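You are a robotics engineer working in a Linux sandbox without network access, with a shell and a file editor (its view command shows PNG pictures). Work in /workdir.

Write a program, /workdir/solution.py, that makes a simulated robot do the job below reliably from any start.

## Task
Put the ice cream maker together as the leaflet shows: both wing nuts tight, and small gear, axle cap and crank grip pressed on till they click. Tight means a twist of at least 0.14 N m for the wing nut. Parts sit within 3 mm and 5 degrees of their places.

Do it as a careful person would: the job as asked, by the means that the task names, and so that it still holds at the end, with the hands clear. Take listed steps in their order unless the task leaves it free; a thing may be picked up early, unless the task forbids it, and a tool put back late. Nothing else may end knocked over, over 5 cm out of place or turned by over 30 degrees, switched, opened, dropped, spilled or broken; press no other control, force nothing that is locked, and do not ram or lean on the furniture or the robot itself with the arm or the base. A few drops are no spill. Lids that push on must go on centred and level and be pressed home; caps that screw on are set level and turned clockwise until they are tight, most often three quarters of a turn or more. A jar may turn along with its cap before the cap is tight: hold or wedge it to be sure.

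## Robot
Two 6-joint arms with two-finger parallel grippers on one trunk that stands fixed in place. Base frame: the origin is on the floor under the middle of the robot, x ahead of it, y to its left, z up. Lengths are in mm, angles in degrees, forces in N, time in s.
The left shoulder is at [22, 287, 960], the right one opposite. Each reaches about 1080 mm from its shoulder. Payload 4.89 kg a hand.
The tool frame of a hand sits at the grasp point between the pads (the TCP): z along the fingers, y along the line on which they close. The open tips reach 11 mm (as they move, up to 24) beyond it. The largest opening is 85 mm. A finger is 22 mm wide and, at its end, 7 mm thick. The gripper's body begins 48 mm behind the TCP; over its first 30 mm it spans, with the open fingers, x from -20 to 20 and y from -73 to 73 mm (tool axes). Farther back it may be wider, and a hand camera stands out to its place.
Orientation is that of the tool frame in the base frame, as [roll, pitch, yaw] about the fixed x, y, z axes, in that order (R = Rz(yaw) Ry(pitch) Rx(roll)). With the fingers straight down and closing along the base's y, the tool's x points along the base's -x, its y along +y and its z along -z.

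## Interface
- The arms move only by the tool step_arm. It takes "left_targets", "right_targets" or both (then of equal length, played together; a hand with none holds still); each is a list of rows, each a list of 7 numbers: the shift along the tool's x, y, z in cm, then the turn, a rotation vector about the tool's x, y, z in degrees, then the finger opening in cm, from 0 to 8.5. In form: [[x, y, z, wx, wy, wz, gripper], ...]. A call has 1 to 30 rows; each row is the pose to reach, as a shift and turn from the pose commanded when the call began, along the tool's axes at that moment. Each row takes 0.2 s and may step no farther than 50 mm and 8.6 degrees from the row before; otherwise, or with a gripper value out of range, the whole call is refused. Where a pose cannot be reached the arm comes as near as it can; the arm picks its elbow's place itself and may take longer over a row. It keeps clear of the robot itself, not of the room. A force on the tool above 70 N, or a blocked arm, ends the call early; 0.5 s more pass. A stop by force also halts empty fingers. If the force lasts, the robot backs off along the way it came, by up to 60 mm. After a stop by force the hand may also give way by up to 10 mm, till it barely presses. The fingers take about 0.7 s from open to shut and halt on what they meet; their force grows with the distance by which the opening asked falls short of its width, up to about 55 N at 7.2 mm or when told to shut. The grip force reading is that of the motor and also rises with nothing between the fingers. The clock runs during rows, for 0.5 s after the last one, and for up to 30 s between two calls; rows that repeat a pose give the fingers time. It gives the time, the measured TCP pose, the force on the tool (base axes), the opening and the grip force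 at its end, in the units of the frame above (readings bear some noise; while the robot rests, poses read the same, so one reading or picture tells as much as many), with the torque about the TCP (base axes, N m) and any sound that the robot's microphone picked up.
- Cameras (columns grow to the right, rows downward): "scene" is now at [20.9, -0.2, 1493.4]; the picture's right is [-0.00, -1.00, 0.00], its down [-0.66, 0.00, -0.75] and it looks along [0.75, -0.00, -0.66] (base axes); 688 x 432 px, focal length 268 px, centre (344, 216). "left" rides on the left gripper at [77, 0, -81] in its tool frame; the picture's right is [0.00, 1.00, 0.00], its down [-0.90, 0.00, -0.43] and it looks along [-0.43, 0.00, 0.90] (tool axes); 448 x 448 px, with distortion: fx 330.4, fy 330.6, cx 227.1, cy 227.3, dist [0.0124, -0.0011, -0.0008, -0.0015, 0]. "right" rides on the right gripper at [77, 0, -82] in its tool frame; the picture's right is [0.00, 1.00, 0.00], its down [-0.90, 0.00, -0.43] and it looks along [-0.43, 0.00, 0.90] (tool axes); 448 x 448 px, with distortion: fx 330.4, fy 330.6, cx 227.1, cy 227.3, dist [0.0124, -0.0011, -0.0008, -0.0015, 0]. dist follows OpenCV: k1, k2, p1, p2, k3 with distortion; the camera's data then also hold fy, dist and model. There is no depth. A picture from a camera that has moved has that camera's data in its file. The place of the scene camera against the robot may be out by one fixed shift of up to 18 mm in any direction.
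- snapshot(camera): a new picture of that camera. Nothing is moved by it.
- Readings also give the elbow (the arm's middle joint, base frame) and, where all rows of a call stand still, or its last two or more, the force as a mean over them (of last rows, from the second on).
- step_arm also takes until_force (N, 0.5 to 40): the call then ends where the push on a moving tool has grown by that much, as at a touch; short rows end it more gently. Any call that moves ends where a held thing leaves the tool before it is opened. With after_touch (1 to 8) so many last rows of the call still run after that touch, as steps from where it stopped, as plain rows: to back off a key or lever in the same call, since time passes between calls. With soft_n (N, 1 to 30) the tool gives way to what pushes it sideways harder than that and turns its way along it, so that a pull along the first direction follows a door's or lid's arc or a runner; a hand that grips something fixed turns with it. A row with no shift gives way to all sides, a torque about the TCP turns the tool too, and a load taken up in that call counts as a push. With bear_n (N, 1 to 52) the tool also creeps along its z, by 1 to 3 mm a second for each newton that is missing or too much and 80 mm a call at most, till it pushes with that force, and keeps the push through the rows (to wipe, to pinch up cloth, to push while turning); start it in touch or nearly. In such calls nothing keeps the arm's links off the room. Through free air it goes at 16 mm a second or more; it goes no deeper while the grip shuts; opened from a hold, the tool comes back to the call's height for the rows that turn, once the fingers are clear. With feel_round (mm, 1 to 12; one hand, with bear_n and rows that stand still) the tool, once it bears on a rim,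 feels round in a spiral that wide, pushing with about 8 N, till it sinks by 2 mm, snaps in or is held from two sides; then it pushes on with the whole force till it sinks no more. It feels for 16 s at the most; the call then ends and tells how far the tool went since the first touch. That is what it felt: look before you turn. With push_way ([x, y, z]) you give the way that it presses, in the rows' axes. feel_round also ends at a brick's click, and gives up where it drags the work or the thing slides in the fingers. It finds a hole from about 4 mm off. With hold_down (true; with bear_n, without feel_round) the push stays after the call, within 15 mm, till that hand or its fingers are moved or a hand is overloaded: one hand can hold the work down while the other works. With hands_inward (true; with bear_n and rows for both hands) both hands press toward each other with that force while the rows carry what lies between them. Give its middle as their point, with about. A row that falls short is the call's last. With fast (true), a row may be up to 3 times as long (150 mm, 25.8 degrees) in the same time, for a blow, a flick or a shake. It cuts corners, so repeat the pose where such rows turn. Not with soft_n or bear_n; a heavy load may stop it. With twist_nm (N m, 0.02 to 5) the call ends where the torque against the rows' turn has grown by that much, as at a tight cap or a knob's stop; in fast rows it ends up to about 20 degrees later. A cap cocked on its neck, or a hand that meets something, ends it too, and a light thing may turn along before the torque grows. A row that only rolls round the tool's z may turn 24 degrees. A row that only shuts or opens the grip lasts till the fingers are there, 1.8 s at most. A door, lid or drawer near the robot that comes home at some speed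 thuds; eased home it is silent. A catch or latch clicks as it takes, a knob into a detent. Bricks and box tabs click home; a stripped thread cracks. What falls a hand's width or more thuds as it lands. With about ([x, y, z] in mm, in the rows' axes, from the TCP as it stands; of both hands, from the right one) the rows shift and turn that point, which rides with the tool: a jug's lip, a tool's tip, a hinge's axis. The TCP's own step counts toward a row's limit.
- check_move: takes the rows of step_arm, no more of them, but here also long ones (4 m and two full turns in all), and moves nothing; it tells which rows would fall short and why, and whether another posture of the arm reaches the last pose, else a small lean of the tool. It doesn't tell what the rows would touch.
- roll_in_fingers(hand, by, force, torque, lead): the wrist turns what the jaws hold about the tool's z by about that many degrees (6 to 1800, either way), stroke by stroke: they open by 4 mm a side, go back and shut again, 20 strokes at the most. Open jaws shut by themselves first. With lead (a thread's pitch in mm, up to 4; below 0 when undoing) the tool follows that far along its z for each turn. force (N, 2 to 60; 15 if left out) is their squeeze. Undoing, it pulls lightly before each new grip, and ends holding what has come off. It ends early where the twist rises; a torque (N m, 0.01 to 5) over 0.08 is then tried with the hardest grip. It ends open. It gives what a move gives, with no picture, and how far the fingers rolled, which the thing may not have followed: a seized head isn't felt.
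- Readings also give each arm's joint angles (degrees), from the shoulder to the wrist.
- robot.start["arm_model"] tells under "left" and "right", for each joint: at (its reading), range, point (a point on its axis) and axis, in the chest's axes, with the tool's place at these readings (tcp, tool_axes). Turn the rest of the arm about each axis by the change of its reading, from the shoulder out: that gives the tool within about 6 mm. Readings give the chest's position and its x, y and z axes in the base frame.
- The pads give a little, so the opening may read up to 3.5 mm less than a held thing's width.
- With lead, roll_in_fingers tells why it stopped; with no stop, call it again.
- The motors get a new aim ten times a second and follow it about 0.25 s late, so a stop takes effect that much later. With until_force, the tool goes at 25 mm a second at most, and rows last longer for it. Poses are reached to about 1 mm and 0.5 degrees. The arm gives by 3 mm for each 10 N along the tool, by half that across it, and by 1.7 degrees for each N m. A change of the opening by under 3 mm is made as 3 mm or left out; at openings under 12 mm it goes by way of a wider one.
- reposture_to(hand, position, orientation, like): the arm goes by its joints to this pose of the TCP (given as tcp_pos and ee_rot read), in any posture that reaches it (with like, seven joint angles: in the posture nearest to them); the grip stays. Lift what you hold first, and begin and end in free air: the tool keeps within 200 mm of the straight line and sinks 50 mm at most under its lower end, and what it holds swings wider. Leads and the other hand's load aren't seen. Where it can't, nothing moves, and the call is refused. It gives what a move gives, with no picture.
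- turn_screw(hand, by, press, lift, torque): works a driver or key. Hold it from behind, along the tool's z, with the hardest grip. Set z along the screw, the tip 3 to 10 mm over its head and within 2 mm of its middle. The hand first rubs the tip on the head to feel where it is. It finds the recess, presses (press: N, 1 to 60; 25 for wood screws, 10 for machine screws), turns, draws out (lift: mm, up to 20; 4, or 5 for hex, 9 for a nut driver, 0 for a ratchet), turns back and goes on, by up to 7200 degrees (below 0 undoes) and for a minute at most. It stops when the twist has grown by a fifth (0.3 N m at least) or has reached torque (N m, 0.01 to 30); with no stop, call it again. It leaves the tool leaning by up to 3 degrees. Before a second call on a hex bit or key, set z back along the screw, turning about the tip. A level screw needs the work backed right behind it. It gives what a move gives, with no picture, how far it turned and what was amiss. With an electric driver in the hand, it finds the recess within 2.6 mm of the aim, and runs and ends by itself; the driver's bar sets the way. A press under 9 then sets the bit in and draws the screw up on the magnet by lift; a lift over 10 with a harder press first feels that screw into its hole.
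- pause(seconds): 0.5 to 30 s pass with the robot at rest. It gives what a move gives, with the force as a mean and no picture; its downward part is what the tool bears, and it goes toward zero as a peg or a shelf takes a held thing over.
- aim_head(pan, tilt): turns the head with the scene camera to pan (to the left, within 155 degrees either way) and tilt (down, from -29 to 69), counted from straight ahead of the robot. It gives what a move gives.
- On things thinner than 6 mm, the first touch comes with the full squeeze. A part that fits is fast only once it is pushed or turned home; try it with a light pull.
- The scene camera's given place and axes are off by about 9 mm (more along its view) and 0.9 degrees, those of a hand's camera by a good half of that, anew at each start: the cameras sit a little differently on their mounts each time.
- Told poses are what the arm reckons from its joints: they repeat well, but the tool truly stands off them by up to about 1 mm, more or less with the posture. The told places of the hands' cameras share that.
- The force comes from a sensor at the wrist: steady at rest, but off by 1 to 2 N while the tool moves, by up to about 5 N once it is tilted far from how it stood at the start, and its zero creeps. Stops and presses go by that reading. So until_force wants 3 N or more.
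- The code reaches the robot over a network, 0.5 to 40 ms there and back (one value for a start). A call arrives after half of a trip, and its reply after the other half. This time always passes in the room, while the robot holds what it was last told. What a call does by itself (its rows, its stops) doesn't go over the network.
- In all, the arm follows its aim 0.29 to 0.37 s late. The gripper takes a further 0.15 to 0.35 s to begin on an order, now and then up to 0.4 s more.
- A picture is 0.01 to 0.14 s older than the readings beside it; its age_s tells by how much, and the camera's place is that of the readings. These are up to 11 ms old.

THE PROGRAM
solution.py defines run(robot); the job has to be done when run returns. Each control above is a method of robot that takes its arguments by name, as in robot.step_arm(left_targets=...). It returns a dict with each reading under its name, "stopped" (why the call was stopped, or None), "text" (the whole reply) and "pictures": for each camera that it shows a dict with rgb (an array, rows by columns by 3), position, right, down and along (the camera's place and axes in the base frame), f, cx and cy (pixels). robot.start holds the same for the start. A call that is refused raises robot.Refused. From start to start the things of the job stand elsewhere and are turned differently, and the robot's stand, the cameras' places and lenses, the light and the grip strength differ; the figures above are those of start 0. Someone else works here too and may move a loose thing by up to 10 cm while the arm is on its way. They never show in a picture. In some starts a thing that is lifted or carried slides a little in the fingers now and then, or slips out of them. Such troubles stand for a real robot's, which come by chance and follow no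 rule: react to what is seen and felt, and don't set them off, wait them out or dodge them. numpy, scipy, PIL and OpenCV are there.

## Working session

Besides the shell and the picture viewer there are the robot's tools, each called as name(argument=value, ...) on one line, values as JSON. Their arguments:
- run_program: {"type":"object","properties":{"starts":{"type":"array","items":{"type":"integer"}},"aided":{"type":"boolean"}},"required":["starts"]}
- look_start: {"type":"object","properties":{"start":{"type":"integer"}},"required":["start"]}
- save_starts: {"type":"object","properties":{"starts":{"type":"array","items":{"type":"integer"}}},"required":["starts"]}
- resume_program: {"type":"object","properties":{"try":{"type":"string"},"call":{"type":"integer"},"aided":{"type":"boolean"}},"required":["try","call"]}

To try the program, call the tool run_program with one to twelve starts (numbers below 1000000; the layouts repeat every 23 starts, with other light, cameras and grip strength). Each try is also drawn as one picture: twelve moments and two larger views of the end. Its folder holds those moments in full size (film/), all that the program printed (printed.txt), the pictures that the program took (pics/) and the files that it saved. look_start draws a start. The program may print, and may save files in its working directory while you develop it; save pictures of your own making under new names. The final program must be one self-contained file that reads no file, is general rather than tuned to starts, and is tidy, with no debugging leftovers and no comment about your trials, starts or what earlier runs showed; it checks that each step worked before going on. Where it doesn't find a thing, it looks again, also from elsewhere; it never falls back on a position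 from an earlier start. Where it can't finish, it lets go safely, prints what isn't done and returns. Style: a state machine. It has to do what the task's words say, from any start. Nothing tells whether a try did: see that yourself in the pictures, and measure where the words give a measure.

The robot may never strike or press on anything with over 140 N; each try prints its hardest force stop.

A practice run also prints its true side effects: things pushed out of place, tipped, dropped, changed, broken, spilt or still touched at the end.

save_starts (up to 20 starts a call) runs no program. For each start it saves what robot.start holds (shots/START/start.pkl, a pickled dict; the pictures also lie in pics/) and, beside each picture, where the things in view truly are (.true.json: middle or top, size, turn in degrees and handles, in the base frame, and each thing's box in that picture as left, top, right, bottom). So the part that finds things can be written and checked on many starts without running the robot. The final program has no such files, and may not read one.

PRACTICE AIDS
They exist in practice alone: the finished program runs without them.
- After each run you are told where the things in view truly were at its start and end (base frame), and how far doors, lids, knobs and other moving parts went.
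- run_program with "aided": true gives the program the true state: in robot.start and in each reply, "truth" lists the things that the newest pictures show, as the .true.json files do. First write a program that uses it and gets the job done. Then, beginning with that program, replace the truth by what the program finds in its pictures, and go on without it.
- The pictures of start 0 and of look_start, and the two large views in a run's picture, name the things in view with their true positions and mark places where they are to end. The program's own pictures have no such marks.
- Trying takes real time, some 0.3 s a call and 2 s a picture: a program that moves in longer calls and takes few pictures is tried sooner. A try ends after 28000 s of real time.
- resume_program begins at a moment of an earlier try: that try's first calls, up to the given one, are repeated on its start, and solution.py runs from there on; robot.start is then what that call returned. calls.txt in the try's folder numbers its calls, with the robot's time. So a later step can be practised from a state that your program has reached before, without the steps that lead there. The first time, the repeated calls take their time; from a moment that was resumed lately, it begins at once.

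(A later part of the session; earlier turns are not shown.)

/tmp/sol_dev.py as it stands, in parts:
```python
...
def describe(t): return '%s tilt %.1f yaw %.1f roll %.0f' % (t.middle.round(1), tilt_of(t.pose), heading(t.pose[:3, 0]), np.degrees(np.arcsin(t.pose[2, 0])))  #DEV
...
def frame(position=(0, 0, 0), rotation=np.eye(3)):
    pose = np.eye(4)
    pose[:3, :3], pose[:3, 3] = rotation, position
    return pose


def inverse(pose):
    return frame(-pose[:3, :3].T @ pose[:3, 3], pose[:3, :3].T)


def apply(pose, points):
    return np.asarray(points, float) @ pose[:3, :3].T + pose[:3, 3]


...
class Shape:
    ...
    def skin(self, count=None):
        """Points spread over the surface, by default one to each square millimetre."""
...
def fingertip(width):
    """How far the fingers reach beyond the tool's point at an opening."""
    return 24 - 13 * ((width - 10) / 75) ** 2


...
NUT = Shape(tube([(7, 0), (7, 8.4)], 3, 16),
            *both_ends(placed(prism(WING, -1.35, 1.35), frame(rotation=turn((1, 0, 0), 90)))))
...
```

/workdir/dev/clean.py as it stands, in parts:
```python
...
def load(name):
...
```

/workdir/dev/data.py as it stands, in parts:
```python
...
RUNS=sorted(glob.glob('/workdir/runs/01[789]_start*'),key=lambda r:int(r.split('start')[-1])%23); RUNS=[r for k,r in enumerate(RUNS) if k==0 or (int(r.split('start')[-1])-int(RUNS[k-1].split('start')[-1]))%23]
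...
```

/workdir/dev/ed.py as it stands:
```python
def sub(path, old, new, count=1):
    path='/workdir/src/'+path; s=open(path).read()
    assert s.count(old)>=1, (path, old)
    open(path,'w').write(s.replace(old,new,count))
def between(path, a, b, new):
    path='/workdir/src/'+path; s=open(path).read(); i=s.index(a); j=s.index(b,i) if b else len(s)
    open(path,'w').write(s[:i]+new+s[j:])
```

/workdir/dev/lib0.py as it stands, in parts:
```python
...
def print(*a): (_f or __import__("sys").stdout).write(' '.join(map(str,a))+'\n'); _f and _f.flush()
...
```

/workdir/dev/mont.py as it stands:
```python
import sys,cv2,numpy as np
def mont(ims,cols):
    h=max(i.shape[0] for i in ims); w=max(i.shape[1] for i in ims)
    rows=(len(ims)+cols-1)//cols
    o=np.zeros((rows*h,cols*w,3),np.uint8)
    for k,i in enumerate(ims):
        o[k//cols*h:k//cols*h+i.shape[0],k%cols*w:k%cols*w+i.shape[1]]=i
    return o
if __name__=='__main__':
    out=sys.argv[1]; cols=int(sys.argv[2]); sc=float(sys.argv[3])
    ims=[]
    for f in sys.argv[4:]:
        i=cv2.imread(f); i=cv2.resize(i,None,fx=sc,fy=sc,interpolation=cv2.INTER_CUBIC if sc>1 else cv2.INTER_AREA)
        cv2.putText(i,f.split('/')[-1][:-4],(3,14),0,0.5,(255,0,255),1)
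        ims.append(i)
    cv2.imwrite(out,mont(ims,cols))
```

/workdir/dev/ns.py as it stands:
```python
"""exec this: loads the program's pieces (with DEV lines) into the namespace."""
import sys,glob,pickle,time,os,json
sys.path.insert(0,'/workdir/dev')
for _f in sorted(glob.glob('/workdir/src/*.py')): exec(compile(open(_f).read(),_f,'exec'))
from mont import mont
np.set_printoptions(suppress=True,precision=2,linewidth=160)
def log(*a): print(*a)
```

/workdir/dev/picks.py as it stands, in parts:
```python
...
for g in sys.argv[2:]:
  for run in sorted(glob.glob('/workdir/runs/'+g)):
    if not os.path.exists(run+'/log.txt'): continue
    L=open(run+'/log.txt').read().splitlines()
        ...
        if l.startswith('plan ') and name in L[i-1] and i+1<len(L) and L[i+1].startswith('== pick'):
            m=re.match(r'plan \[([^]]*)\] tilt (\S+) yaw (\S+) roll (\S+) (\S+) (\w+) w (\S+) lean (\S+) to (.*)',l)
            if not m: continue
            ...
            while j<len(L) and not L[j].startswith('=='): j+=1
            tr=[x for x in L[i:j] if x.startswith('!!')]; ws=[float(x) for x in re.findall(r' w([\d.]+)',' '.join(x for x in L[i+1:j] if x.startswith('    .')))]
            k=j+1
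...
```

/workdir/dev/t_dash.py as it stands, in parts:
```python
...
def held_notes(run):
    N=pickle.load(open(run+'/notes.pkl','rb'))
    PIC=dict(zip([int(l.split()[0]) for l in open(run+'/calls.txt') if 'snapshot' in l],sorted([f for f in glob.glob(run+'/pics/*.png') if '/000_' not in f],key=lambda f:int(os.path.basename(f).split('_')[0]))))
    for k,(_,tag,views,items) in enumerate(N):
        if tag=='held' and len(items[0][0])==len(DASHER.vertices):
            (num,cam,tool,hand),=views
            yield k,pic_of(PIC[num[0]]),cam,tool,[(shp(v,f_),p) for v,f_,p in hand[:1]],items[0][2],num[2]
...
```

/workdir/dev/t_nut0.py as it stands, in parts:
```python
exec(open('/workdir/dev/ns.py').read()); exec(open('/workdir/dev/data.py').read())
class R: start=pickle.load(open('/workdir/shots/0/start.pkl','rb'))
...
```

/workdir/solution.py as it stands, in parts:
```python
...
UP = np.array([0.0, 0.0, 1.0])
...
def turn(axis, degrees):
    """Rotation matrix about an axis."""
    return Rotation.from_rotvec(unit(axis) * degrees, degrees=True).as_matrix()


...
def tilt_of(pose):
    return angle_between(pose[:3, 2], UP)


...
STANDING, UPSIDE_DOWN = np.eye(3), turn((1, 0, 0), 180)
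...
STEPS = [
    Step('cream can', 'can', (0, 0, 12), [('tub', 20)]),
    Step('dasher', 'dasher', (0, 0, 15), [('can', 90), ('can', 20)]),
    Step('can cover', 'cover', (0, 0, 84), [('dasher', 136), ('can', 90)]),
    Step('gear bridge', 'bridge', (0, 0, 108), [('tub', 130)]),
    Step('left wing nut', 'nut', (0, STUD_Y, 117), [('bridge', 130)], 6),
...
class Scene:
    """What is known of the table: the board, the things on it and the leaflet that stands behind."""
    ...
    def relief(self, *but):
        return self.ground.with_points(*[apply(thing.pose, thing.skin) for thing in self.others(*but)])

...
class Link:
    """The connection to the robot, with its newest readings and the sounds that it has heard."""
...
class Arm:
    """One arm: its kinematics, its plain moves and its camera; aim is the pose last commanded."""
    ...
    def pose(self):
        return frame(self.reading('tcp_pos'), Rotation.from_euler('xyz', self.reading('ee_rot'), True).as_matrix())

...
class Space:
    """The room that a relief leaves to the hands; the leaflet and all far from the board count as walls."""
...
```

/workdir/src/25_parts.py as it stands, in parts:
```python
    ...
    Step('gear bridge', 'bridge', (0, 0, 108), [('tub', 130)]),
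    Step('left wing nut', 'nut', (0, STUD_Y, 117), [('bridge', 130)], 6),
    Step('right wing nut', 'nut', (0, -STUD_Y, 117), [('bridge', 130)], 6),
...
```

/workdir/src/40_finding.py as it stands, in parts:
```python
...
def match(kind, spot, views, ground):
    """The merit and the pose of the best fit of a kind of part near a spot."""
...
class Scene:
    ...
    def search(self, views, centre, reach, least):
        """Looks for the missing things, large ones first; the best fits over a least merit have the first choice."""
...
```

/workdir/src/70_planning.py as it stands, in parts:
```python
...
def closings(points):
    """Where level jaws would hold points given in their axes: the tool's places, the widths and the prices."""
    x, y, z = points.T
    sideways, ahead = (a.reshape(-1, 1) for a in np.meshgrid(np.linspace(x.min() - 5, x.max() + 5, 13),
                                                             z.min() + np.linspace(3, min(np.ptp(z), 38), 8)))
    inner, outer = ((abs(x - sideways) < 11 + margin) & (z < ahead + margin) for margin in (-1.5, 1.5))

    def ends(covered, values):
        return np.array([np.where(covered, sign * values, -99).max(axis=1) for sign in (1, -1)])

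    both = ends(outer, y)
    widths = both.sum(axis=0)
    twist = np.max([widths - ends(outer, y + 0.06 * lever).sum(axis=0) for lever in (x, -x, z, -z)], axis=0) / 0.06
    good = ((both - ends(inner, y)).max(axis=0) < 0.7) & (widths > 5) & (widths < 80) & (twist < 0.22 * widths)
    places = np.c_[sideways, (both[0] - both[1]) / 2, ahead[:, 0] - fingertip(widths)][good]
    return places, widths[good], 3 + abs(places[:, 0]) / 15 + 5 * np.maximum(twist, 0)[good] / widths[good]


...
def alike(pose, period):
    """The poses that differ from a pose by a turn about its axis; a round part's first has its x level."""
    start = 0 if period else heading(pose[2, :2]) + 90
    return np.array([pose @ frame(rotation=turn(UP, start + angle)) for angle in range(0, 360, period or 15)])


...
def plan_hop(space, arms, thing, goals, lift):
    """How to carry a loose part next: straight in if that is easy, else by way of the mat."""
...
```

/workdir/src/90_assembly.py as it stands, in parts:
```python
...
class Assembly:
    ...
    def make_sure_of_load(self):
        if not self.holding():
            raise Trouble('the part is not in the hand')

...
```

```bash
cd /workdir && cat > dev/t_contact.py <<'EOF'
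"""t_contact.py: where the contact points of logged nut grasps lay on the pads, and the outcome"""
exec(open('/workdir/dev/ns.py').read())
import re
rows=[]
for run in sorted(sum([glob.glob('/workdir/runs/'+g) for g in ('02[5-9]*','03*','04*')],[])):
    if not os.path.exists(run+'/log.txt') or not os.path.exists(run+'/notes.pkl'): continue
    L=open(run+'/log.txt').read().splitlines(); N=None
    for i,l in enumerate(L):
        if l.startswith('plan ') and 'wing nut' in L[i-1] and i+1<len(L) and L[i+1].startswith('== pick'):
            m=re.match(r'plan \[([^]]*)\] tilt (\S+) yaw (\S+) roll (\S+) (\S+) (\w+) w (\S+) lean (\S+) to (.*)',l)
            if not m or m.group(7) in ('14','2.7'): continue
            j=i+2
            while j<len(L) and not L[j].startswith('=='): j+=1
            seg=L[i:j]; rd=[x for x in seg if x.startswith('ready')]
            tr=[x for x in seg if x.startswith('!!')]
            if not rd or (tr and 'not in the hand' not in tr[0]): continue
            k=seg.index(rd[0]); moves=[x for x in seg[k:] if x.startswith('    .')]
            ws=[float(re.search(r' w([\d.]+)',x).group(1)) for x in moves]; ps=[json.loads(re.search(r' p(\[[^]]*\])',x).group(1)) for x in moves]
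            c=next((n for n,w in enumerate(ws) if w<ws[0]-3),None)
            if not c: continue
            N=N or pickle.load(open(run+'/notes.pkl','rb')); nt=N[int(rd[0].split('#')[1])]
            tool=frame(ps[c-1],nt[2][0][2][:3,:3]); nut=nt[3][0][2]
            rows.append((run[-12:],i,m.group(7),float(m.group(2)),float(m.group(8)),not tr,ws[c],tool,nut))
pickle.dump(rows,open('/tmp/contacts.pkl','wb')); print(len(rows))
EOF
python3 dev/t_contact.py && cat > /tmp/a.py <<'EOF'
exec(open('/workdir/dev/ns.py').read())
rows=pickle.load(open('/tmp/contacts.pkl','rb')); skin=np.vstack([NUT.skin(6000),NUT.vertices])
for r in sorted(rows,key=lambda r:(r[2],r[5])):
    run,i,w,tilt,lean,ok,wc,tool,nut=r
    if w=='9.2' and ok and hash(run)%12: continue
    p=apply(inverse(tool)@nut,skin); tip=fingertip(float(w)); x,y,z=p.T; d=tip-z; e=11-abs(x)
    cov=(d>0)&(e>0)
    if not cov.any(): print(run,w,ok,'nothing'); continue
    out=[]
    for s in (1,-1):
        k=np.argmax(np.where(cov,s*y,-99)); near=cov&(s*y>s*y[k]-0.3); q=np.argmax(np.where(near,np.minimum(d,e),-9))
        out.append('y%5.1f side%4.1f depth%4.1f'%(y[k],e[q],d[q]))
    print(run,w,'tilt %3.0f lean %2.0f'%(tilt,lean),'OK  ' if ok else 'MISS',wc,'|',*out,'| jaws',(inverse(nut)@tool)[:3,1].round(2),'z',(inverse(nut)@tool)[:3,2].round(2))
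EOF
python3 /tmp/a.py
```

```text
306
027_start161 10.0 tilt  91 lean 48 MISS 0.0 | y  4.7 side 5.9 depth 2.0 y -4.8 side 6.0 depth 2.0 | jaws [0.91 0.29 0.29] z [ 0.41 -0.58 -0.7 ]
028_start171 10.0 tilt  87 lean 49 MISS 0.0 | y  5.2 side 2.0 depth 2.5 y -4.0 side 1.8 depth 2.1 | jaws [-0.9  -0.15 -0.42] z [ 0.44 -0.49 -0.76]
030_start190 10.0 tilt  90 lean 48 MISS 0.0 | y  5.8 side 7.1 depth 2.0 y -3.7 side 6.4 depth 1.9 | jaws [ 0.91 -0.28 -0.29] z [-0.4  -0.58 -0.7 ]
030_start194 10.0 tilt  86 lean  0 MISS 0.0 | y  5.0 side 2.0 depth 1.9 y -4.6 side 1.7 depth 1.6 | jaws [-0.92 -0.31 -0.23] z [ 0.33 -0.94 -0.07]
031_start213 10.0 tilt  90 lean 48 MISS 0.0 | y  4.6 side 6.6 depth 1.7 y -4.9 side 5.9 depth 1.6 | jaws [ 0.92 -0.28 -0.29] z [-0.4  -0.57 -0.72]
032_start245 10.0 tilt  90 lean 49 MISS 0.0 | y  4.5 side 5.0 depth 2.8 y -4.6 side 5.8 depth 2.0 | jaws [-0.87 -0.14 -0.48] z [ 0.47 -0.53 -0.7 ]
032_start245 10.0 tilt  90 lean  0 MISS 0.0 | y  5.4 side 1.9 depth 2.8 y -4.3 side 1.7 depth 2.9 | jaws [-0.93 -0.28 -0.22] z [ 0.29 -0.96 -0.  ]
035_start256 10.0 tilt  90 lean 48 MISS 0.0 | y  4.5 side 7.1 depth 2.0 y -5.2 side 7.2 depth 1.7 | jaws [-0.92 -0.29 -0.24] z [ 0.37 -0.59 -0.72]
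038_start279 10.0 tilt  90 lean 48 MISS 0.0 | y  4.5 side 9.6 depth 1.5 y -4.9 side10.1 depth 1.2 | jaws [-0.79 -0.26 -0.56] z [ 0.6  -0.52 -0.61]
049_start291 10.0 tilt  88 lean 48 MISS 0.0 | y  4.6 side 7.5 depth 1.9 y -4.7 side 6.1 depth 2.8 | jaws [0.82 0.23 0.52] z [ 0.56 -0.51 -0.65]
025_start115 10.0 tilt  90 lean 49 OK   9.7 | y  5.0 side 4.2 depth 3.0 y -4.3 side 4.1 depth 2.4 | jaws [ 0.92 -0.15 -0.37] z [-0.39 -0.56 -0.73]
025_start124 10.0 tilt  90 lean 48 OK   10.1 | y  5.0 side 6.8 depth 1.6 y -4.8 side 7.4 depth 2.5 | jaws [-0.93  0.3   0.22] z [-0.36 -0.6  -0.72]
025_start130 10.0 tilt  90 lean 12 OK   9.1 | y  4.0 side 3.9 depth 4.0 y -4.6 side 4.1 depth 4.0 | jaws [ 0.02  0.01 -1.  ] z [ 0.49 -0.87  0.  ]
026_start144 10.0 tilt  90 lean 48 OK   10.0 | y  5.6 side 7.2 depth 2.8 y -4.0 side 6.8 depth 2.2 | jaws [ 0.91 -0.29 -0.28] z [-0.4  -0.58 -0.71]
026_start148 10.0 tilt  87 lean 49 OK   9.2 | y  5.0 side 1.9 depth 2.9 y -4.2 side 1.8 depth 2.3 | jaws [-0.89 -0.16 -0.43] z [ 0.45 -0.49 -0.74]
026_start155 10.0 tilt  90 lean 48 OK   10.0 | y  5.0 side 7.8 depth 2.5 y -4.4 side 7.4 depth 2.9 | jaws [0.89 0.28 0.35] z [ 0.45 -0.57 -0.69]
027_start155 10.0 tilt  90 lean 49 OK   9.2 | y  4.5 side 5.7 depth 1.8 y -4.6 side 5.8 depth 3.1 | jaws [0.88 0.13 0.46] z [ 0.45 -0.55 -0.7 ]
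027_start164 10.0 tilt  89 lean 48 OK   10.1 | y  3.8 side 6.8 depth 2.5 y -5.5 side 7.6 depth 1.6 | jaws [-0.87 -0.27 -0.41] z [ 0.49 -0.54 -0.69]
027_start167 10.0 tilt  91 lean 48 OK   10.0 | y  4.2 side 6.1 depth 1.3 y -5.5 side 6.5 depth 1.7 | jaws [-0.92  0.28  0.27] z [-0.39 -0.59 -0.71]
028_start164 10.0 tilt  91 lean  0 OK   9.7 | y  4.9 side 1.6 depth 1.6 y -4.4 side 0.6 depth 1.7 | jaws [-0.87  0.26 -0.43] z [-0.29 -0.96  0.02]
028_start171 10.0 tilt  91 lean 12 OK   9.1 | y  3.9 side 4.3 depth 4.5 y -4.7 side 4.4 depth 4.3 | jaws [ 0.02 -0.01 -1.  ] z [ 0.49 -0.87  0.02]
028_start172 10.0 tilt  90 lean 12 OK   8.8 | y  3.9 side 7.7 depth 2.9 y -4.9 side 8.1 depth 2.9 | jaws [ 0.04  0.01 -1.  ] z [ 0.09 -1.   -0.01]
028_start176 10.0 tilt  90 lean 12 OK   9.2 | y  4.4 side 4.9 depth 4.3 y -4.1 side 4.7 depth 4.4 | jaws [ 0.01  0.01 -1.  ] z [ 0.49 -0.87 -0.  ]
029_start187 10.0 tilt  90 lean 48 OK   10.1 | y  4.2 side 6.4 depth 1.7 y -5.5 side 6.5 depth 1.4 | jaws [-0.93 -0.29 -0.24] z [ 0.37 -0.59 -0.72]
030_start190 10.0 tilt  90 lean 48 OK   10.0 | y  4.8 side 5.8 depth 1.9 y -4.9 side 6.2 depth 2.4 | jaws [-0.92  0.29  0.27] z [-0.39 -0.57 -0.72]
030_start194 10.0 tilt  90 lean  0 OK   9.4 | y  5.1 side 0.7 depth 1.7 y -4.1 side 1.8 depth 1.6 | jaws [-0.79 -0.24  0.57] z [ 0.3  -0.95  0.01]
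031_start200 10.0 tilt  90 lean 12 OK   9.2 | y  4.6 side10.9 depth 3.3 y -3.9 side10.8 depth 3.4 | jaws [ 0.01  0.01 -1.  ] z [ 0.08 -1.   -0.01]
031_start210 10.0 tilt  90 lean 49 OK   9.6 | y  4.9 side 5.7 depth 2.8 y -4.3 side 6.3 depth 2.2 | jaws [-0.9  -0.14 -0.42] z [ 0.42 -0.56 -0.71]
031_start213 10.0 tilt  89 lean 49 OK   9.2 | y  4.4 side 6.6 depth 2.3 y -5.2 side 6.4 depth 3.2 | jaws [-0.94  0.14  0.32] z [-0.34 -0.57 -0.75]
032_start224 10.0 tilt  91 lean 49 OK   9.2 | y  4.9 side 5.8 depth 2.5 y -4.2 side 5.1 depth 3.4 | jaws [0.88 0.14 0.45] z [ 0.45 -0.56 -0.69]
032_start233 10.0 tilt  90 lean 49 OK   9.5 | y  4.6 side 5.6 depth 3.1 y -4.5 side 6.2 depth 2.4 | jaws [-0.9  -0.13 -0.42] z [ 0.42 -0.56 -0.72]
032_start236 10.0 tilt  91 lean 49 OK   9.7 | y  4.3 side 5.9 depth 2.2 y -5.2 side 5.8 depth 2.4 | jaws [ 0.93 -0.17 -0.32] z [-0.35 -0.59 -0.73]
032_start236 10.0 tilt  90 lean 12 OK   8.6 | y  4.2 side 5.0 depth 3.3 y -4.4 side 5.1 depth 3.3 | jaws [-0.02  0.01  1.  ] z [-0.14 -0.99  0.01]
032_start245 10.0 tilt  88 lean 12 OK   9.2 | y  4.1 side 4.1 depth 3.8 y -4.4 side 3.9 depth 4.3 | jaws [ 0.    0.03 -1.  ] z [ 0.48 -0.88 -0.02]
038_start279 10.0 tilt  90 lean 12 OK   9.6 | y  5.3 side 2.9 depth 4.7 y -4.0 side 1.7 depth 4.7 | jaws [-0.85 -0.27 -0.45] z [ 0.38 -0.91 -0.18]
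049_start286 10.0 tilt  86 lean  0 OK   9.1 | y  3.6 side 1.9 depth 2.5 y -5.7 side 1.3 depth 2.5 | jaws [-0.78 -0.24 -0.57] z [ 0.34 -0.94 -0.07]
049_start291 10.0 tilt 121 lean 27 OK   9.6 | y  5.0 side 3.8 depth 1.0 y -4.7 side 3.3 depth 3.2 | jaws [-0.13 -0.33 -0.93] z [ 0.38 -0.89  0.26]
049_start293 10.0 tilt  90 lean 48 OK   10.0 | y  4.2 side 4.7 depth 2.9 y -5.1 side 5.8 depth 1.9 | jaws [-0.82 -0.27 -0.51] z [ 0.57 -0.53 -0.63]
029_start187 14.0 tilt   0 lean 36 OK   13.2 | y  6.7 side 7.1 depth 1.4 y -7.1 side 7.3 depth 1.3 | jaws [0.23 0.97 0.  ] z [ 0.57 -0.13 -0.81]
030_start198 16.0 tilt 122 lean 49 OK   16.0 | y  8.0 side 3.0 depth 2.8 y -8.2 side 2.5 depth 2.2 | jaws [0.67 0.5  0.56] z [-0.51 -0.24  0.83]
029_start177 26.0 tilt  90 lean 12 MISS 4.9 | y 12.7 side 5.3 depth 4.8 y-12.7 side 4.3 depth 1.2 | jaws [-0.67 -0.43  0.6 ] z [ 0.45 -0.88 -0.13]
026_start150 28.0 tilt  89 lean 24 OK   26.0 | y 12.9 side 3.7 depth 3.1 y-14.3 side 1.7 depth 1.3 | jaws [-0.79 -0.24  0.57] z [ 0.48 -0.81  0.33]
025_start115 32.0 tilt  90 lean 48 MISS 9.2 | y 16.6 side 2.7 depth 4.0 y-15.3 side 5.3 depth 1.5 | jaws [ 0.97  0.01 -0.23] z [-0.17 -0.67 -0.72]
027_start161 32.0 tilt  91 lean 38 MISS 10.1 | y 16.2 side 7.2 depth 1.7 y-16.4 side 2.4 depth 0.9 | jaws [-0.98 -0.15  0.13] z [ 0.05 -0.81 -0.59]
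038_start285 32.0 tilt  90 lean 36 MISS 0.0 | y 15.7 side10.7 depth 4.0 y-15.8 side 4.1 depth 0.6 | jaws [ 0.95 -0.29  0.13] z [-0.17 -0.8  -0.58]
028_start170 32.0 tilt  90 lean 48 OK   13.3 | y 16.2 side 7.6 depth 6.1 y-15.7 side 1.6 depth 1.5 | jaws [ 0.96 -0.29 -0.04] z [-0.23 -0.64 -0.74]
029_start184 32.0 tilt  91 lean 36 OK   32.5 | y 16.2 side 5.8 depth 2.6 y-15.7 side 3.1 depth 4.0 | jaws [-0.97  0.01  0.23] z [-0.14 -0.82 -0.56]
038_start282 32.0 tilt  90 lean 48 OK   16.0 | y 16.2 side 7.5 depth 7.4 y-15.5 side 2.1 depth 2.1 | jaws [ 0.95 -0.29 -0.12] z [-0.29 -0.62 -0.73]
049_start291 32.0 tilt 122 lean 48 OK   32.8 | y 16.5 side 3.7 depth 3.3 y-16.1 side 1.8 depth 6.2 | jaws [-0.99  0.07  0.14] z [-0.11 -0.96 -0.26]
028_start173 33 tilt   0 lean 16 OK   33.1 | y 16.1 side 6.6 depth 4.3 y-16.7 side 7.7 depth 4.5 | jaws [-1.   -0.01 -0.  ] z [-0.    0.28 -0.96]
032_start228 33 tilt   0 lean  0 OK   33.1 | y 15.9 side 9.6 depth 4.2 y-16.9 side10.3 depth 4.0 | jaws [-1.    0.01 -0.  ] z [ 0.   -0.01 -1.  ]
032_start232 34.0 tilt 122 lean 48 MISS 9.6 | y 17.4 side 2.1 depth 1.6 y-15.4 side 2.1 depth 2.7 | jaws [1.   0.03 0.06] z [ 0.05 -0.96 -0.28]
038_start275 34.0 tilt 121 lean 48 MISS 0.0 | y 16.6 side 2.1 depth 2.8 y-16.1 side 3.6 depth 1.5 | jaws [-0.99 -0.03 -0.11] z [ 0.06 -0.96 -0.28]
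025_start117 34.0 tilt 121 lean 48 OK   33.2 | y 16.1 side 1.8 depth 3.0 y-16.6 side 2.7 depth 1.3 | jaws [ 0.99 -0.04 -0.11] z [-0.07 -0.96 -0.28]
025_start123 34.0 tilt 142 lean  0 OK   33.2 | y 16.5 side 5.2 depth 4.2 y-16.4 side 5.3 depth 3.7 | jaws [-1.   -0.01  0.01] z [ 0.01 -0.61  0.79]
025_start130 34.0 tilt 121 lean 24 OK   33.3 | y 16.0 side 2.2 depth 2.1 y-16.9 side 4.2 depth 1.9 | jaws [-1.   -0.04 -0.07] z [ 0.03 -0.99  0.13]
026_start160 34.0 tilt 122 lean 48 OK   33.3 | y 16.3 side 2.5 depth 2.1 y-16.5 side 2.4 depth 3.1 | jaws [-1.    0.03  0.05] z [-0.04 -0.96 -0.28]
027_start163 34.0 tilt 121 lean 48 OK   33.2 | y 16.8 side 2.2 depth 4.4 y-15.9 side 2.9 depth 3.1 | jaws [ 0.99 -0.04 -0.09] z [-0.06 -0.96 -0.28]
027_start168 34.0 tilt 121 lean 36 OK   33.1 | y 16.3 side 2.7 depth 2.7 y-16.5 side 3.2 depth 1.8 | jaws [-1.   -0.02 -0.06] z [ 0.03 -1.   -0.09]
028_start163 34.0 tilt 121 lean 48 OK   33.2 | y 15.9 side 2.1 depth 5.1 y-16.9 side 3.3 depth 3.2 | jaws [ 1.   -0.05 -0.08] z [-0.07 -0.95 -0.29]
028_start169 34.0 tilt 143 lean 48 OK   33.1 | y 16.0 side 2.7 depth 2.5 y-16.8 side 2.3 depth 2.4 | jaws [-1.   -0.    0.02] z [ 0.   -1.    0.09]
029_start183 34.0 tilt 121 lean 48 OK   33.1 | y 16.2 side 2.4 depth 1.5 y-16.7 side 2.4 depth 3.4 | jaws [-1.    0.05  0.06] z [-0.07 -0.95 -0.3 ]
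029_start186 34.0 tilt 122 lean  0 OK   33.2 | y 15.9 side 2.2 depth 2.6 y-16.7 side 1.4 depth 1.8 | jaws [-1.   -0.03 -0.07] z [-0.01 -0.85  0.52]
030_start189 34.0 tilt 122 lean 36 OK   33.2 | y 16.3 side 1.4 depth 3.4 y-16.6 side 2.8 depth 3.4 | jaws [-1.    0.04  0.05] z [ 0.03 -0.38  0.93]
030_start192 34.0 tilt 143 lean  0 OK   33.2 | y 16.2 side 5.1 depth 3.7 y-16.7 side 5.5 depth 3.6 | jaws [-1.    0.01  0.01] z [ 0.  -0.6  0.8]
030_start192 34.0 tilt 121 lean  0 OK   33.2 | y 16.0 side 9.7 depth 2.8 y-16.8 side 7.5 depth 2.9 | jaws [-1.   -0.03 -0.06] z [-0.   -0.85  0.52]
030_start192 34.0 tilt 120 lean 24 OK   33.2 | y 16.5 side 3.1 depth 2.6 y-16.2 side 1.6 depth 1.6 | jaws [1.   0.   0.06] z [-0.   -0.99  0.11]
030_start197 34.0 tilt 121 lean 12 OK   33.1 | y 15.8 side 5.5 depth 3.4 y-16.9 side 9.1 depth 2.8 | jaws [-0.99 -0.06 -0.09] z [ 0.02 -0.94  0.33]
031_start215 34.0 tilt 144 lean  0 OK   33.2 | y 15.5 side 5.0 depth 3.9 y-17.4 side 5.6 depth 4.0 | jaws [-1.    0.02  0.  ] z [-0.01 -0.58  0.82]
032_start236 34.0 tilt 121 lean 24 OK   33.1 | y 16.1 side 3.7 depth 2.7 y-16.4 side 1.4 depth 1.1 | jaws [-0.99 -0.09 -0.11] z [-0.04 -0.58  0.82]
032_start238 34.0 tilt 143 lean 36 OK   33.2 | y 16.3 side 5.7 depth 2.6 y-16.5 side 4.1 depth 1.7 | jaws [-1.   -0.01  0.05] z [ 0.03 -0.96  0.29]
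035_start251 34.0 tilt 127 lean 48 OK   32.8 | y 16.4 side 1.0 depth 2.9 y-15.9 side 4.6 depth 3.7 | jaws [-0.98  0.02 -0.17] z [ 0.01 -0.98 -0.18]
035_start252 34.0 tilt 121 lean 48 OK   33.2 | y 17.2 side 2.0 depth 1.1 y-15.6 side 2.1 depth 3.0 | jaws [-1.    0.06  0.06] z [-0.07 -0.95 -0.29]
035_start252 34.0 tilt 121 lean 24 OK   33.2 | y 16.3 side 2.9 depth 3.4 y-16.6 side 3.5 depth 2.5 | jaws [-1.   -0.03 -0.03] z [ 0.03 -0.99  0.12]
035_start253 34.0 tilt  90 lean 48 OK   33.2 | y 16.9 side 1.1 depth 3.1 y-15.8 side 2.1 depth 2.1 | jaws [ 1.    0.   -0.09] z [-0.06 -0.67 -0.74]
035_start254 34.0 tilt 162 lean 49 OK   14.4 | y 16.7 side 4.6 depth 3.4 y-16.1 side 1.7 depth 3.2 | jaws [-0.99  0.12  0.08] z [-0.07 -0.88  0.47]
035_start254 34.0 tilt 122 lean  0 OK   33.2 | y 15.9 side 5.6 depth 3.0 y-17.0 side 7.6 depth 3.4 | jaws [1.   0.04 0.04] z [ 0.02 -0.85  0.53]
035_start255 34.0 tilt 121 lean  0 OK   33.1 | y 16.0 side 3.3 depth 2.6 y-16.8 side 7.0 depth 3.0 | jaws [-0.99  0.07  0.08] z [-0.02 -0.86  0.52]
038_start284 34.0 tilt 141 lean  0 OK   33.2 | y 16.6 side 2.8 depth 3.3 y-16.2 side 2.3 depth 4.3 | jaws [-1.   -0.01 -0.  ] z [ 0.   -0.63  0.77]
049_start291 34.0 tilt 121 lean 24 OK   33.3 | y 16.9 side 4.4 depth 4.2 y-15.8 side 2.1 depth 2.2 | jaws [1.   0.02 0.1 ] z [ 0.01 -0.99  0.11]
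031_start201 9.2 tilt  88 lean 10 MISS 0.0 | y  4.4 side 5.4 depth 5.3 y -4.6 side 4.8 depth 5.0 | jaws [ 0.91 -0.   -0.41] z [ 0.06 -0.99  0.13]
025_start123 9.2 tilt  90 lean 20 OK   9.2 | y  4.5 side 4.2 depth 4.1 y -4.4 side 5.0 depth 4.1 | jaws [-0.89 -0.    0.45] z [-0.   -1.   -0.01]
025_start123 9.2 tilt  90 lean 16 OK   9.2 | y  4.0 side 4.8 depth 5.4 y -4.9 side 4.3 depth 4.4 | jaws [ 0.91  0.   -0.42] z [-0.  1.  0.]
026_start156 9.2 tilt  92 lean 18 OK   9.4 | y  5.0 side 5.9 depth 5.5 y -3.9 side 5.2 depth 5.0 | jaws [ 0.9   0.   -0.43] z [-0.  1. -0.]
027_start161 9.2 tilt  89 lean 17 OK   9.4 | y  4.4 side 5.2 depth 5.4 y -4.5 side 4.5 depth 4.6 | jaws [ 0.9  -0.   -0.43] z [-0.06  0.99 -0.12]
027_start161 9.2 tilt  90 lean 16 OK   9.4 | y  4.4 side 5.2 depth 4.6 y -4.6 side 4.4 depth 4.4 | jaws [ 0.91 -0.   -0.42] z [-0.06  0.99 -0.12]
029_start177 9.2 tilt  90 lean 20 OK   9.2 | y  4.5 side 5.4 depth 5.7 y -4.4 side 4.8 depth 5.5 | jaws [ 0.9  -0.01 -0.44] z [-0.05  0.99 -0.13]
029_start177 9.2 tilt  90 lean 17 OK   9.2 | y  4.6 side 5.1 depth 5.0 y -4.4 side 5.8 depth 5.5 | jaws [-0.91  0.    0.42] z [-0.  1. -0.]
029_start179 9.2 tilt  90 lean 16 OK   9.3 | y  4.6 side 5.8 depth 5.7 y -4.4 side 5.1 depth 5.5 | jaws [ 0.91  0.01 -0.41] z [-0.06  0.99 -0.12]
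031_start200 9.2 tilt  90 lean 17 OK   9.2 | y  4.5 side 5.1 depth 5.9 y -4.6 side 5.8 depth 5.8 | jaws [-0.91  0.01  0.41] z [-0. -1.  0.]
031_start200 9.2 tilt  90 lean 17 OK   9.2 | y  4.8 side 4.6 depth 5.2 y -4.2 side 5.2 depth 5.5 | jaws [-0.91  0.    0.42] z [-0.  1. -0.]
031_start200 9.2 tilt  90 lean 16 OK   9.2 | y  4.9 side 4.6 depth 5.3 y -4.1 side 5.2 depth 5.5 | jaws [-0.91 -0.    0.42] z [ 0. -1.  0.]
032_start236 9.2 tilt  96 lean  6 OK   9.4 | y  5.4 side 5.1 depth 4.0 y -3.7 side 5.8 depth 4.0 | jaws [-0.91 -0.    0.41] z [ 0. -1. -0.]
032_start236 9.2 tilt  91 lean 17 OK   9.4 | y  3.9 side 5.0 depth 5.2 y -5.0 side 4.3 depth 4.9 | jaws [ 0.91 -0.   -0.42] z [-0.06  0.99 -0.13]
032_start241 9.2 tilt  91 lean 17 OK   9.2 | y  4.9 side 5.4 depth 5.8 y -4.0 side 4.8 depth 4.7 | jaws [ 0.9   0.   -0.43] z [-0.  1. -0.]
032_start241 9.2 tilt  91 lean 17 OK   9.2 | y  4.6 side 4.4 depth 4.5 y -4.4 side 5.3 depth 5.2 | jaws [-0.91  0.    0.42] z [ 0.  1. -0.]
032_start241 9.2 tilt  88 lean 16 OK   9.2 | y  4.2 side 5.1 depth 5.1 y -4.9 side 4.4 depth 4.5 | jaws [ 0.92  0.   -0.4 ] z [-0.05  0.99 -0.12]
049_start291 9.2 tilt  91 lean 17 OK   9.1 | y  3.9 side 5.3 depth 5.4 y -5.0 side 6.1 depth 5.5 | jaws [-0.9  -0.    0.45] z [-0.   -1.   -0.01]
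049_start291 9.2 tilt  91 lean 16 OK   9.1 | y  4.8 side 4.1 depth 6.5 y -4.2 side 4.9 depth 5.7 | jaws [-0.9   0.01  0.43] z [ 0.   -1.    0.02]
049_start294 9.2 tilt  90 lean 18 OK   9.1 | y  4.1 side 4.8 depth 5.5 y -4.9 side 5.4 depth 5.9 | jaws [-0.91  0.01  0.41] z [-0.   -1.    0.01]
049_start295 9.2 tilt  90 lean 17 OK   9.1 | y  4.5 side 5.1 depth 5.5 y -4.4 side 4.4 depth 4.5 | jaws [ 0.9   0.   -0.43] z [-0.  1.  0.]
049_start295 9.2 tilt  91 lean 17 OK   9.1 | y  4.4 side 5.1 depth 5.4 y -4.6 side 5.8 depth 5.4 | jaws [-0.91  0.01  0.42] z [-0.   -1.    0.01]
```

```bash
cd /workdir && cat dev/ed.py
python3 - <<'EOF'
exec(open('/workdir/dev/ed.py').read())
sub('src/70_planning.py', '''    sideways, ahead = (a.reshape(-1, 1) for a in np.meshgrid(np.linspace(x.min() - 5, x.max() + 5, 13),
                                                             z.min() + np.linspace(3, min(np.ptp(z), 38), 8)))
    inner, outer = ((abs(x - sideways) < 11 + margin) & (z < ahead + margin) for margin in (-1.5, 1.5))

    def ends(covered, values):
        return np.array([np.where(covered, sign * values, -99).max(axis=1) for sign in (1, -1)])

    both = ends(outer, y)
    widths = both.sum(axis=0)
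    twist = np.max([widths - ends(outer, y + 0.06 * lever).sum(axis=0) for lever in (x, -x, z, -z)], axis=0) / 0.06
    good = ((both - ends(inner, y)).max(axis=0) < 0.7) & (widths > 5) & (widths < 80) & (twist < 0.22 * widths)
    places = np.c_[sideways, (both[0] - both[1]) / 2, ahead[:, 0] - fingertip(widths)][good]
    return places, widths[good], 3 + abs(places[:, 0]) / 15 + 5 * np.maximum(twist, 0)[good] / widths[good]
''', '''    sideways, ahead = (a.reshape(-1, 1) for a in np.meshgrid(np.linspace(x.min() - 5, x.max() + 5, 15),
                                                             z.min() + np.linspace(3, min(np.ptp(z), 38), 18)))
    inside = np.minimum(11 - abs(x - sideways), ahead - z).astype(np.float32)
    apart = np.where(inside > -1.5, np.float32(0), np.float32(999))

    def ends(values):
        return np.array([(np.float32(sign * values) - apart).max(axis=1) for sign in (1, -1)])

    both = ends(y)
    widths = both.sum(axis=0)
    twist = np.max([widths - ends(y + 0.06 * lever).sum(axis=0) for lever in (x, -x, z, -z)], axis=0) / 0.06
    overlap = np.min([np.where(sign * y > end[:, None] - 0.5, inside, 0).max(axis=1)
                      for sign, end in zip((1, -1), both)], axis=0)
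    good = (overlap > 1.3) & (widths > 5) & (widths < 80) & (twist < 0.22 * widths)
    places = np.c_[sideways, (both[0] - both[1]) / 2, ahead[:, 0] - fingertip(widths)][good]
    doubts = 5 * np.maximum(twist, 0)[good] / widths[good] + (4 / overlap[good]) ** 2
    return places, widths[good], 2 + abs(places[:, 0]) / 15 + doubts
''')
EOF
cat > dev/t_nut1.py <<'EOF'
"""t_nut1.py LAYOUT[:roll]...: plans for the nuts of a layout, with the contact overlaps"""
exec(open('/workdir/dev/ns.py').read()); exec(open('/workdir/dev/data.py').read())
class R: start=pickle.load(open('/workdir/shots/0/start.pkl','rb'))
L=Link(R); arms=[Arm(L,h) for h in('left','right')]; skin=np.vstack([NUT.skin(6000),NUT.vertices])
def contacts(grasp,w):
    x,y,z=apply(inverse(grasp),skin).T; d=fingertip(w)-z; e=11-abs(x); cov=(d>0)&(e>0); out=[]
    for s in (1,-1):
        k=np.argmax(np.where(cov,s*y,-99)); near=cov&(s*y>s*y[k]-0.3); q=np.argmax(np.where(near,np.minimum(d,e),-9)); out.append('side%4.1f depth%4.1f'%(e[q],d[q]))
    return ' '.join(out)
for a in sys.argv[1:]:
    i,roll=(list(map(int,a.split(':')))+[None])[:2]
    board,poses=pickle.load(open(RUNS[i]+'/scene.pkl','rb')); scene=Scene(board)
    for t,p in zip(scene.things,poses): t.pose=p
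    if scene.tub.pose[0,0]<0: scene.tub.pose=scene.tub.pose@frame(rotation=turn(UP,180))
    for st in STEPS[:4]:
        th=[t for t in scene.things if t.kind.name==st.name][0]; th.pose=scene.tub.pose@frame(st.seat); th.step=st
    for th,st in zip([t for t in scene.things if t.kind.name=='nut'],STEPS[4:6]):
        now=np.degrees(np.arcsin(th.pose[2,0]))
        if roll is not None:
            if abs(tilt_of(th.pose)-90)>5 or abs(now)>8: continue
            th.pose=th.pose@frame(rotation=turn(UP,roll-now*np.sign(th.pose[2,1])))
        goals=alike(scene.tub.pose@frame(st.seat)@frame(UP*6),0); sp=Space(scene.relief(th),scene.board,scene.leaflet); t0=time.time()
        hop=plan_hop(sp,arms,th,goals,30); tool=hop.start@hop.grasp
        if hop.width not in (9.2,14) or os.environ.get('ALL'): print(a,describe(th),'price %.1f'%hop.price,hop.arm.name,'w',hop.width,'lean %.0f'%tilt_of(tool@frame(rotation=UPSIDE_DOWN)),'jaws',hop.grasp[:3,1].round(2),'z',hop.grasp[:3,2].round(2),contacts(hop.grasp,hop.width),'%.0fs'%(time.time()-t0),flush=True)
EOF
nproc; time (for a in 0 2 6 8 10 22 6:17 3:-17 3:17 6:-17; do echo $a; done | OMP_NUM_THREADS=1 xargs -P 4 -n 1 python3 dev/t_nut1.py)
```

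```text
def sub(path, old, new, count=1):
    path='/workdir/src/'+path; s=open(path).read()
    assert s.count(old)>=1, (path, old)
    open(path,'w').write(s.replace(old,new,count))
def between(path, a, b, new):
    path='/workdir/src/'+path; s=open(path).read(); i=s.index(a); j=s.index(b,i) if b else len(s)
    open(path,'w').write(s[:i]+new+s[j:])
2
6 [679.9 407.1 758.8] tilt 112.8 yaw -94.9 roll -2 price 13.2 left w 33 lean 41 jaws [-1.  0.  0.] z [-0.   -0.95 -0.31] side 5.3 depth 3.5 side 6.4 depth 3.3 11s
0 [963.7  86.2 757. ] tilt 90.9 yaw -133.5 roll -1 price 9.8 left w 32.0 lean 48 jaws [ 0.97  0.01 -0.23] z [-0.17 -0.68 -0.71] side 1.1 depth 4.7 side 3.9 depth 2.3 25s
8 [681.1 417.1 758.7] tilt 141.5 yaw -79.5 roll -4 price 16.7 left w 32.0 lean 38 jaws [-0.95  0.02  0.31] z [ 0.05 -0.97  0.24] side 5.1 depth 2.5 side 1.3 depth 1.3 33s
2 [664.1 291.9 755.8] tilt 121.5 yaw -145.9 roll 1 price 13.3 left w 34.0 lean 48 jaws [ 0.99 -0.08 -0.07] z [-0.09 -0.96 -0.28] side 1.9 depth 3.8 side 2.4 depth 1.0 40s
10 [950.  393.4 757. ] tilt 86.5 yaw -17.1 roll -20 price 14.7 left w 10.0 lean 0 jaws [-0.79 -0.25 -0.56] z [ 0.34 -0.94 -0.06] side 1.9 depth 2.0 side 1.4 depth 2.1 25s
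6:17 [964.6 334.2 766.1] tilt 91.1 yaw -178.1 roll 17 price 11.2 left w 10.0 lean 49 jaws [-0.87  0.13  0.48] z [-0.46 -0.56 -0.69] side 5.7 depth 2.3 side 5.3 depth 3.4 29s
3:-17 [738.8  95.9 765.7] tilt 89.9 yaw -25.2 roll -17 price 12.8 left w 10.0 lean 48 jaws [-0.79 -0.24 -0.57] z [ 0.6  -0.51 -0.61] side 9.7 depth 2.0 side10.4 depth 1.8 27s
22 [621.5 337.5 755.7] tilt 120.6 yaw -72.8 roll -1 price 12.8 left w 34.0 lean 48 jaws [-0.99 -0.08 -0.1 ] z [ 0.11 -0.95 -0.29] side 1.6 depth 4.2 side 2.5 depth 1.2 35s
3:17 [738.8  95.9 765.7] tilt 89.9 yaw -25.1 roll 17 price 14.1 right w 32.0 lean 12 jaws [-0.96  0.08 -0.25] z [-0.09 -0.99  0.05] side 6.9 depth 1.7 side 2.6 depth 3.3 26sTraceback (most recent call last):
  File "<stdin>", line 2, in <module>
  File "<string>", line 2, in sub
FileNotFoundError: [Errno 2] No such file or directory: '/workdir/src/src/70_planning.py'

real	1m22.591s
user	2m42.465s
sys	0m0.519s
```

```bash
cd /workdir && python3 - <<'EOF'
exec(open('/workdir/dev/ed.py').read())
between('70_planning.py', '    sideways, ahead = (a.reshape', '\n\ndef improvised', '''    sideways, ahead = (a.reshape(-1, 1) for a in np.meshgrid(np.linspace(x.min() - 5, x.max() + 5, 15),
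                                                             z.min() + np.linspace(3, min(np.ptp(z), 38), 18)))
    inside = np.minimum(11 - abs(x - sideways), ahead - z).astype(np.float32)
    apart = np.where(inside > -1.5, np.float32(0), np.float32(999))

    def ends(values):
        return np.array([(np.float32(sign * values) - apart).max(axis=1) for sign in (1, -1)])

    both = ends(y)
    widths = both.sum(axis=0)
    twist = np.max([widths - ends(y + 0.06 * lever).sum(axis=0) for lever in (x, -x, z, -z)], axis=0) / 0.06
    overlap = np.min([np.where(sign * y > end[:, None] - 0.5, inside, 0).max(axis=1)
                      for sign, end in zip((1, -1), both)], axis=0)
    good = (overlap > 1.3) & (widths > 5) & (widths < 80) & (twist < 0.22 * widths)
    places = np.c_[sideways, (both[0] - both[1]) / 2, ahead[:, 0] - fingertip(widths)][good]
    doubts = 5 * np.maximum(twist, 0)[good] / widths[good] + (4 / overlap[good]) ** 2
    return places, widths[good], 2 + abs(places[:, 0]) / 15 + doubts
''')
EOF
time (for a in 0 2 6 8 10 22 6:17 3:-17 3:17 6:-17; do echo $a; done | OMP_NUM_THREADS=1 xargs -P 2 -n 1 python3 dev/t_nut1.py)
```

```text
0 [963.7  86.2 757. ] tilt 90.9 yaw -133.5 roll -1 price 11.4 left w 34.0 lean 36 jaws [-1.   -0.01  0.06] z [-0.03 -0.82 -0.57] side 4.3 depth 4.2 side 2.7 depth 4.9 15s
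2 [664.1 291.9 755.8] tilt 121.5 yaw -145.9 roll 1 price 17.8 left w 34.0 lean 0 jaws [-1.   -0.02 -0.07] z [-0.03 -0.85  0.52] side 4.0 depth 3.8 side 2.8 depth 3.8 20s
6 [679.9 407.1 758.8] tilt 112.8 yaw -94.9 roll -2 price 13.2 left w 33 lean 41 jaws [-1.  0.  0.] z [-0.   -0.95 -0.31] side 5.3 depth 3.5 side 6.4 depth 3.3 5s
10 [950.  393.4 757. ] tilt 86.5 yaw -17.1 roll -20 price 16.6 left w 10.0 lean 17 jaws [-0.01 -0.15 -0.99] z [ 0.54 -0.83  0.13] side 1.9 depth 1.8 side 3.3 depth 3.2 12s
8 [681.1 417.1 758.7] tilt 141.5 yaw -79.5 roll -4 price 17.0 left w 34.0 lean 0 jaws [-1.   -0.05  0.05] z [ 0.06 -0.62  0.78] side 4.9 depth 5.2 side 4.4 depth 3.4 18s
6:17 [964.6 334.2 766.1] tilt 91.1 yaw -178.1 roll 17 price 13.0 left w 10.0 lean 12 jaws [-0.84  0.27  0.47] z [-0.38 -0.91 -0.16] side 4.1 depth 5.0 side 5.2 depth 5.4 14s
22 [621.5 337.5 755.7] tilt 120.6 yaw -72.8 roll -1 price 16.1 left w 34.0 lean 0 jaws [-1.    0.01  0.05] z [ 0.02 -0.86  0.51] side 6.2 depth 4.7 side 7.9 depth 4.0 18s
3:-17 [738.8  95.9 765.7] tilt 89.9 yaw -25.2 roll -17 price 14.8 left w 10.0 lean 12 jaws [-0.83 -0.03 -0.56] z [ 0.12 -0.99 -0.12] side 3.5 depth 3.0 side 6.4 depth 5.7 14s
3:17 [738.8  95.9 765.7] tilt 89.9 yaw -25.1 roll 17 price 14.1 left w 10.0 lean 0 jaws [-0.87  0.27 -0.42] z [-0.29 -0.96 -0.  ] side 3.3 depth 2.9 side 3.8 depth 3.8 14s
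real	1m22.130s
user	2m39.835s
sys	0m0.422s
```

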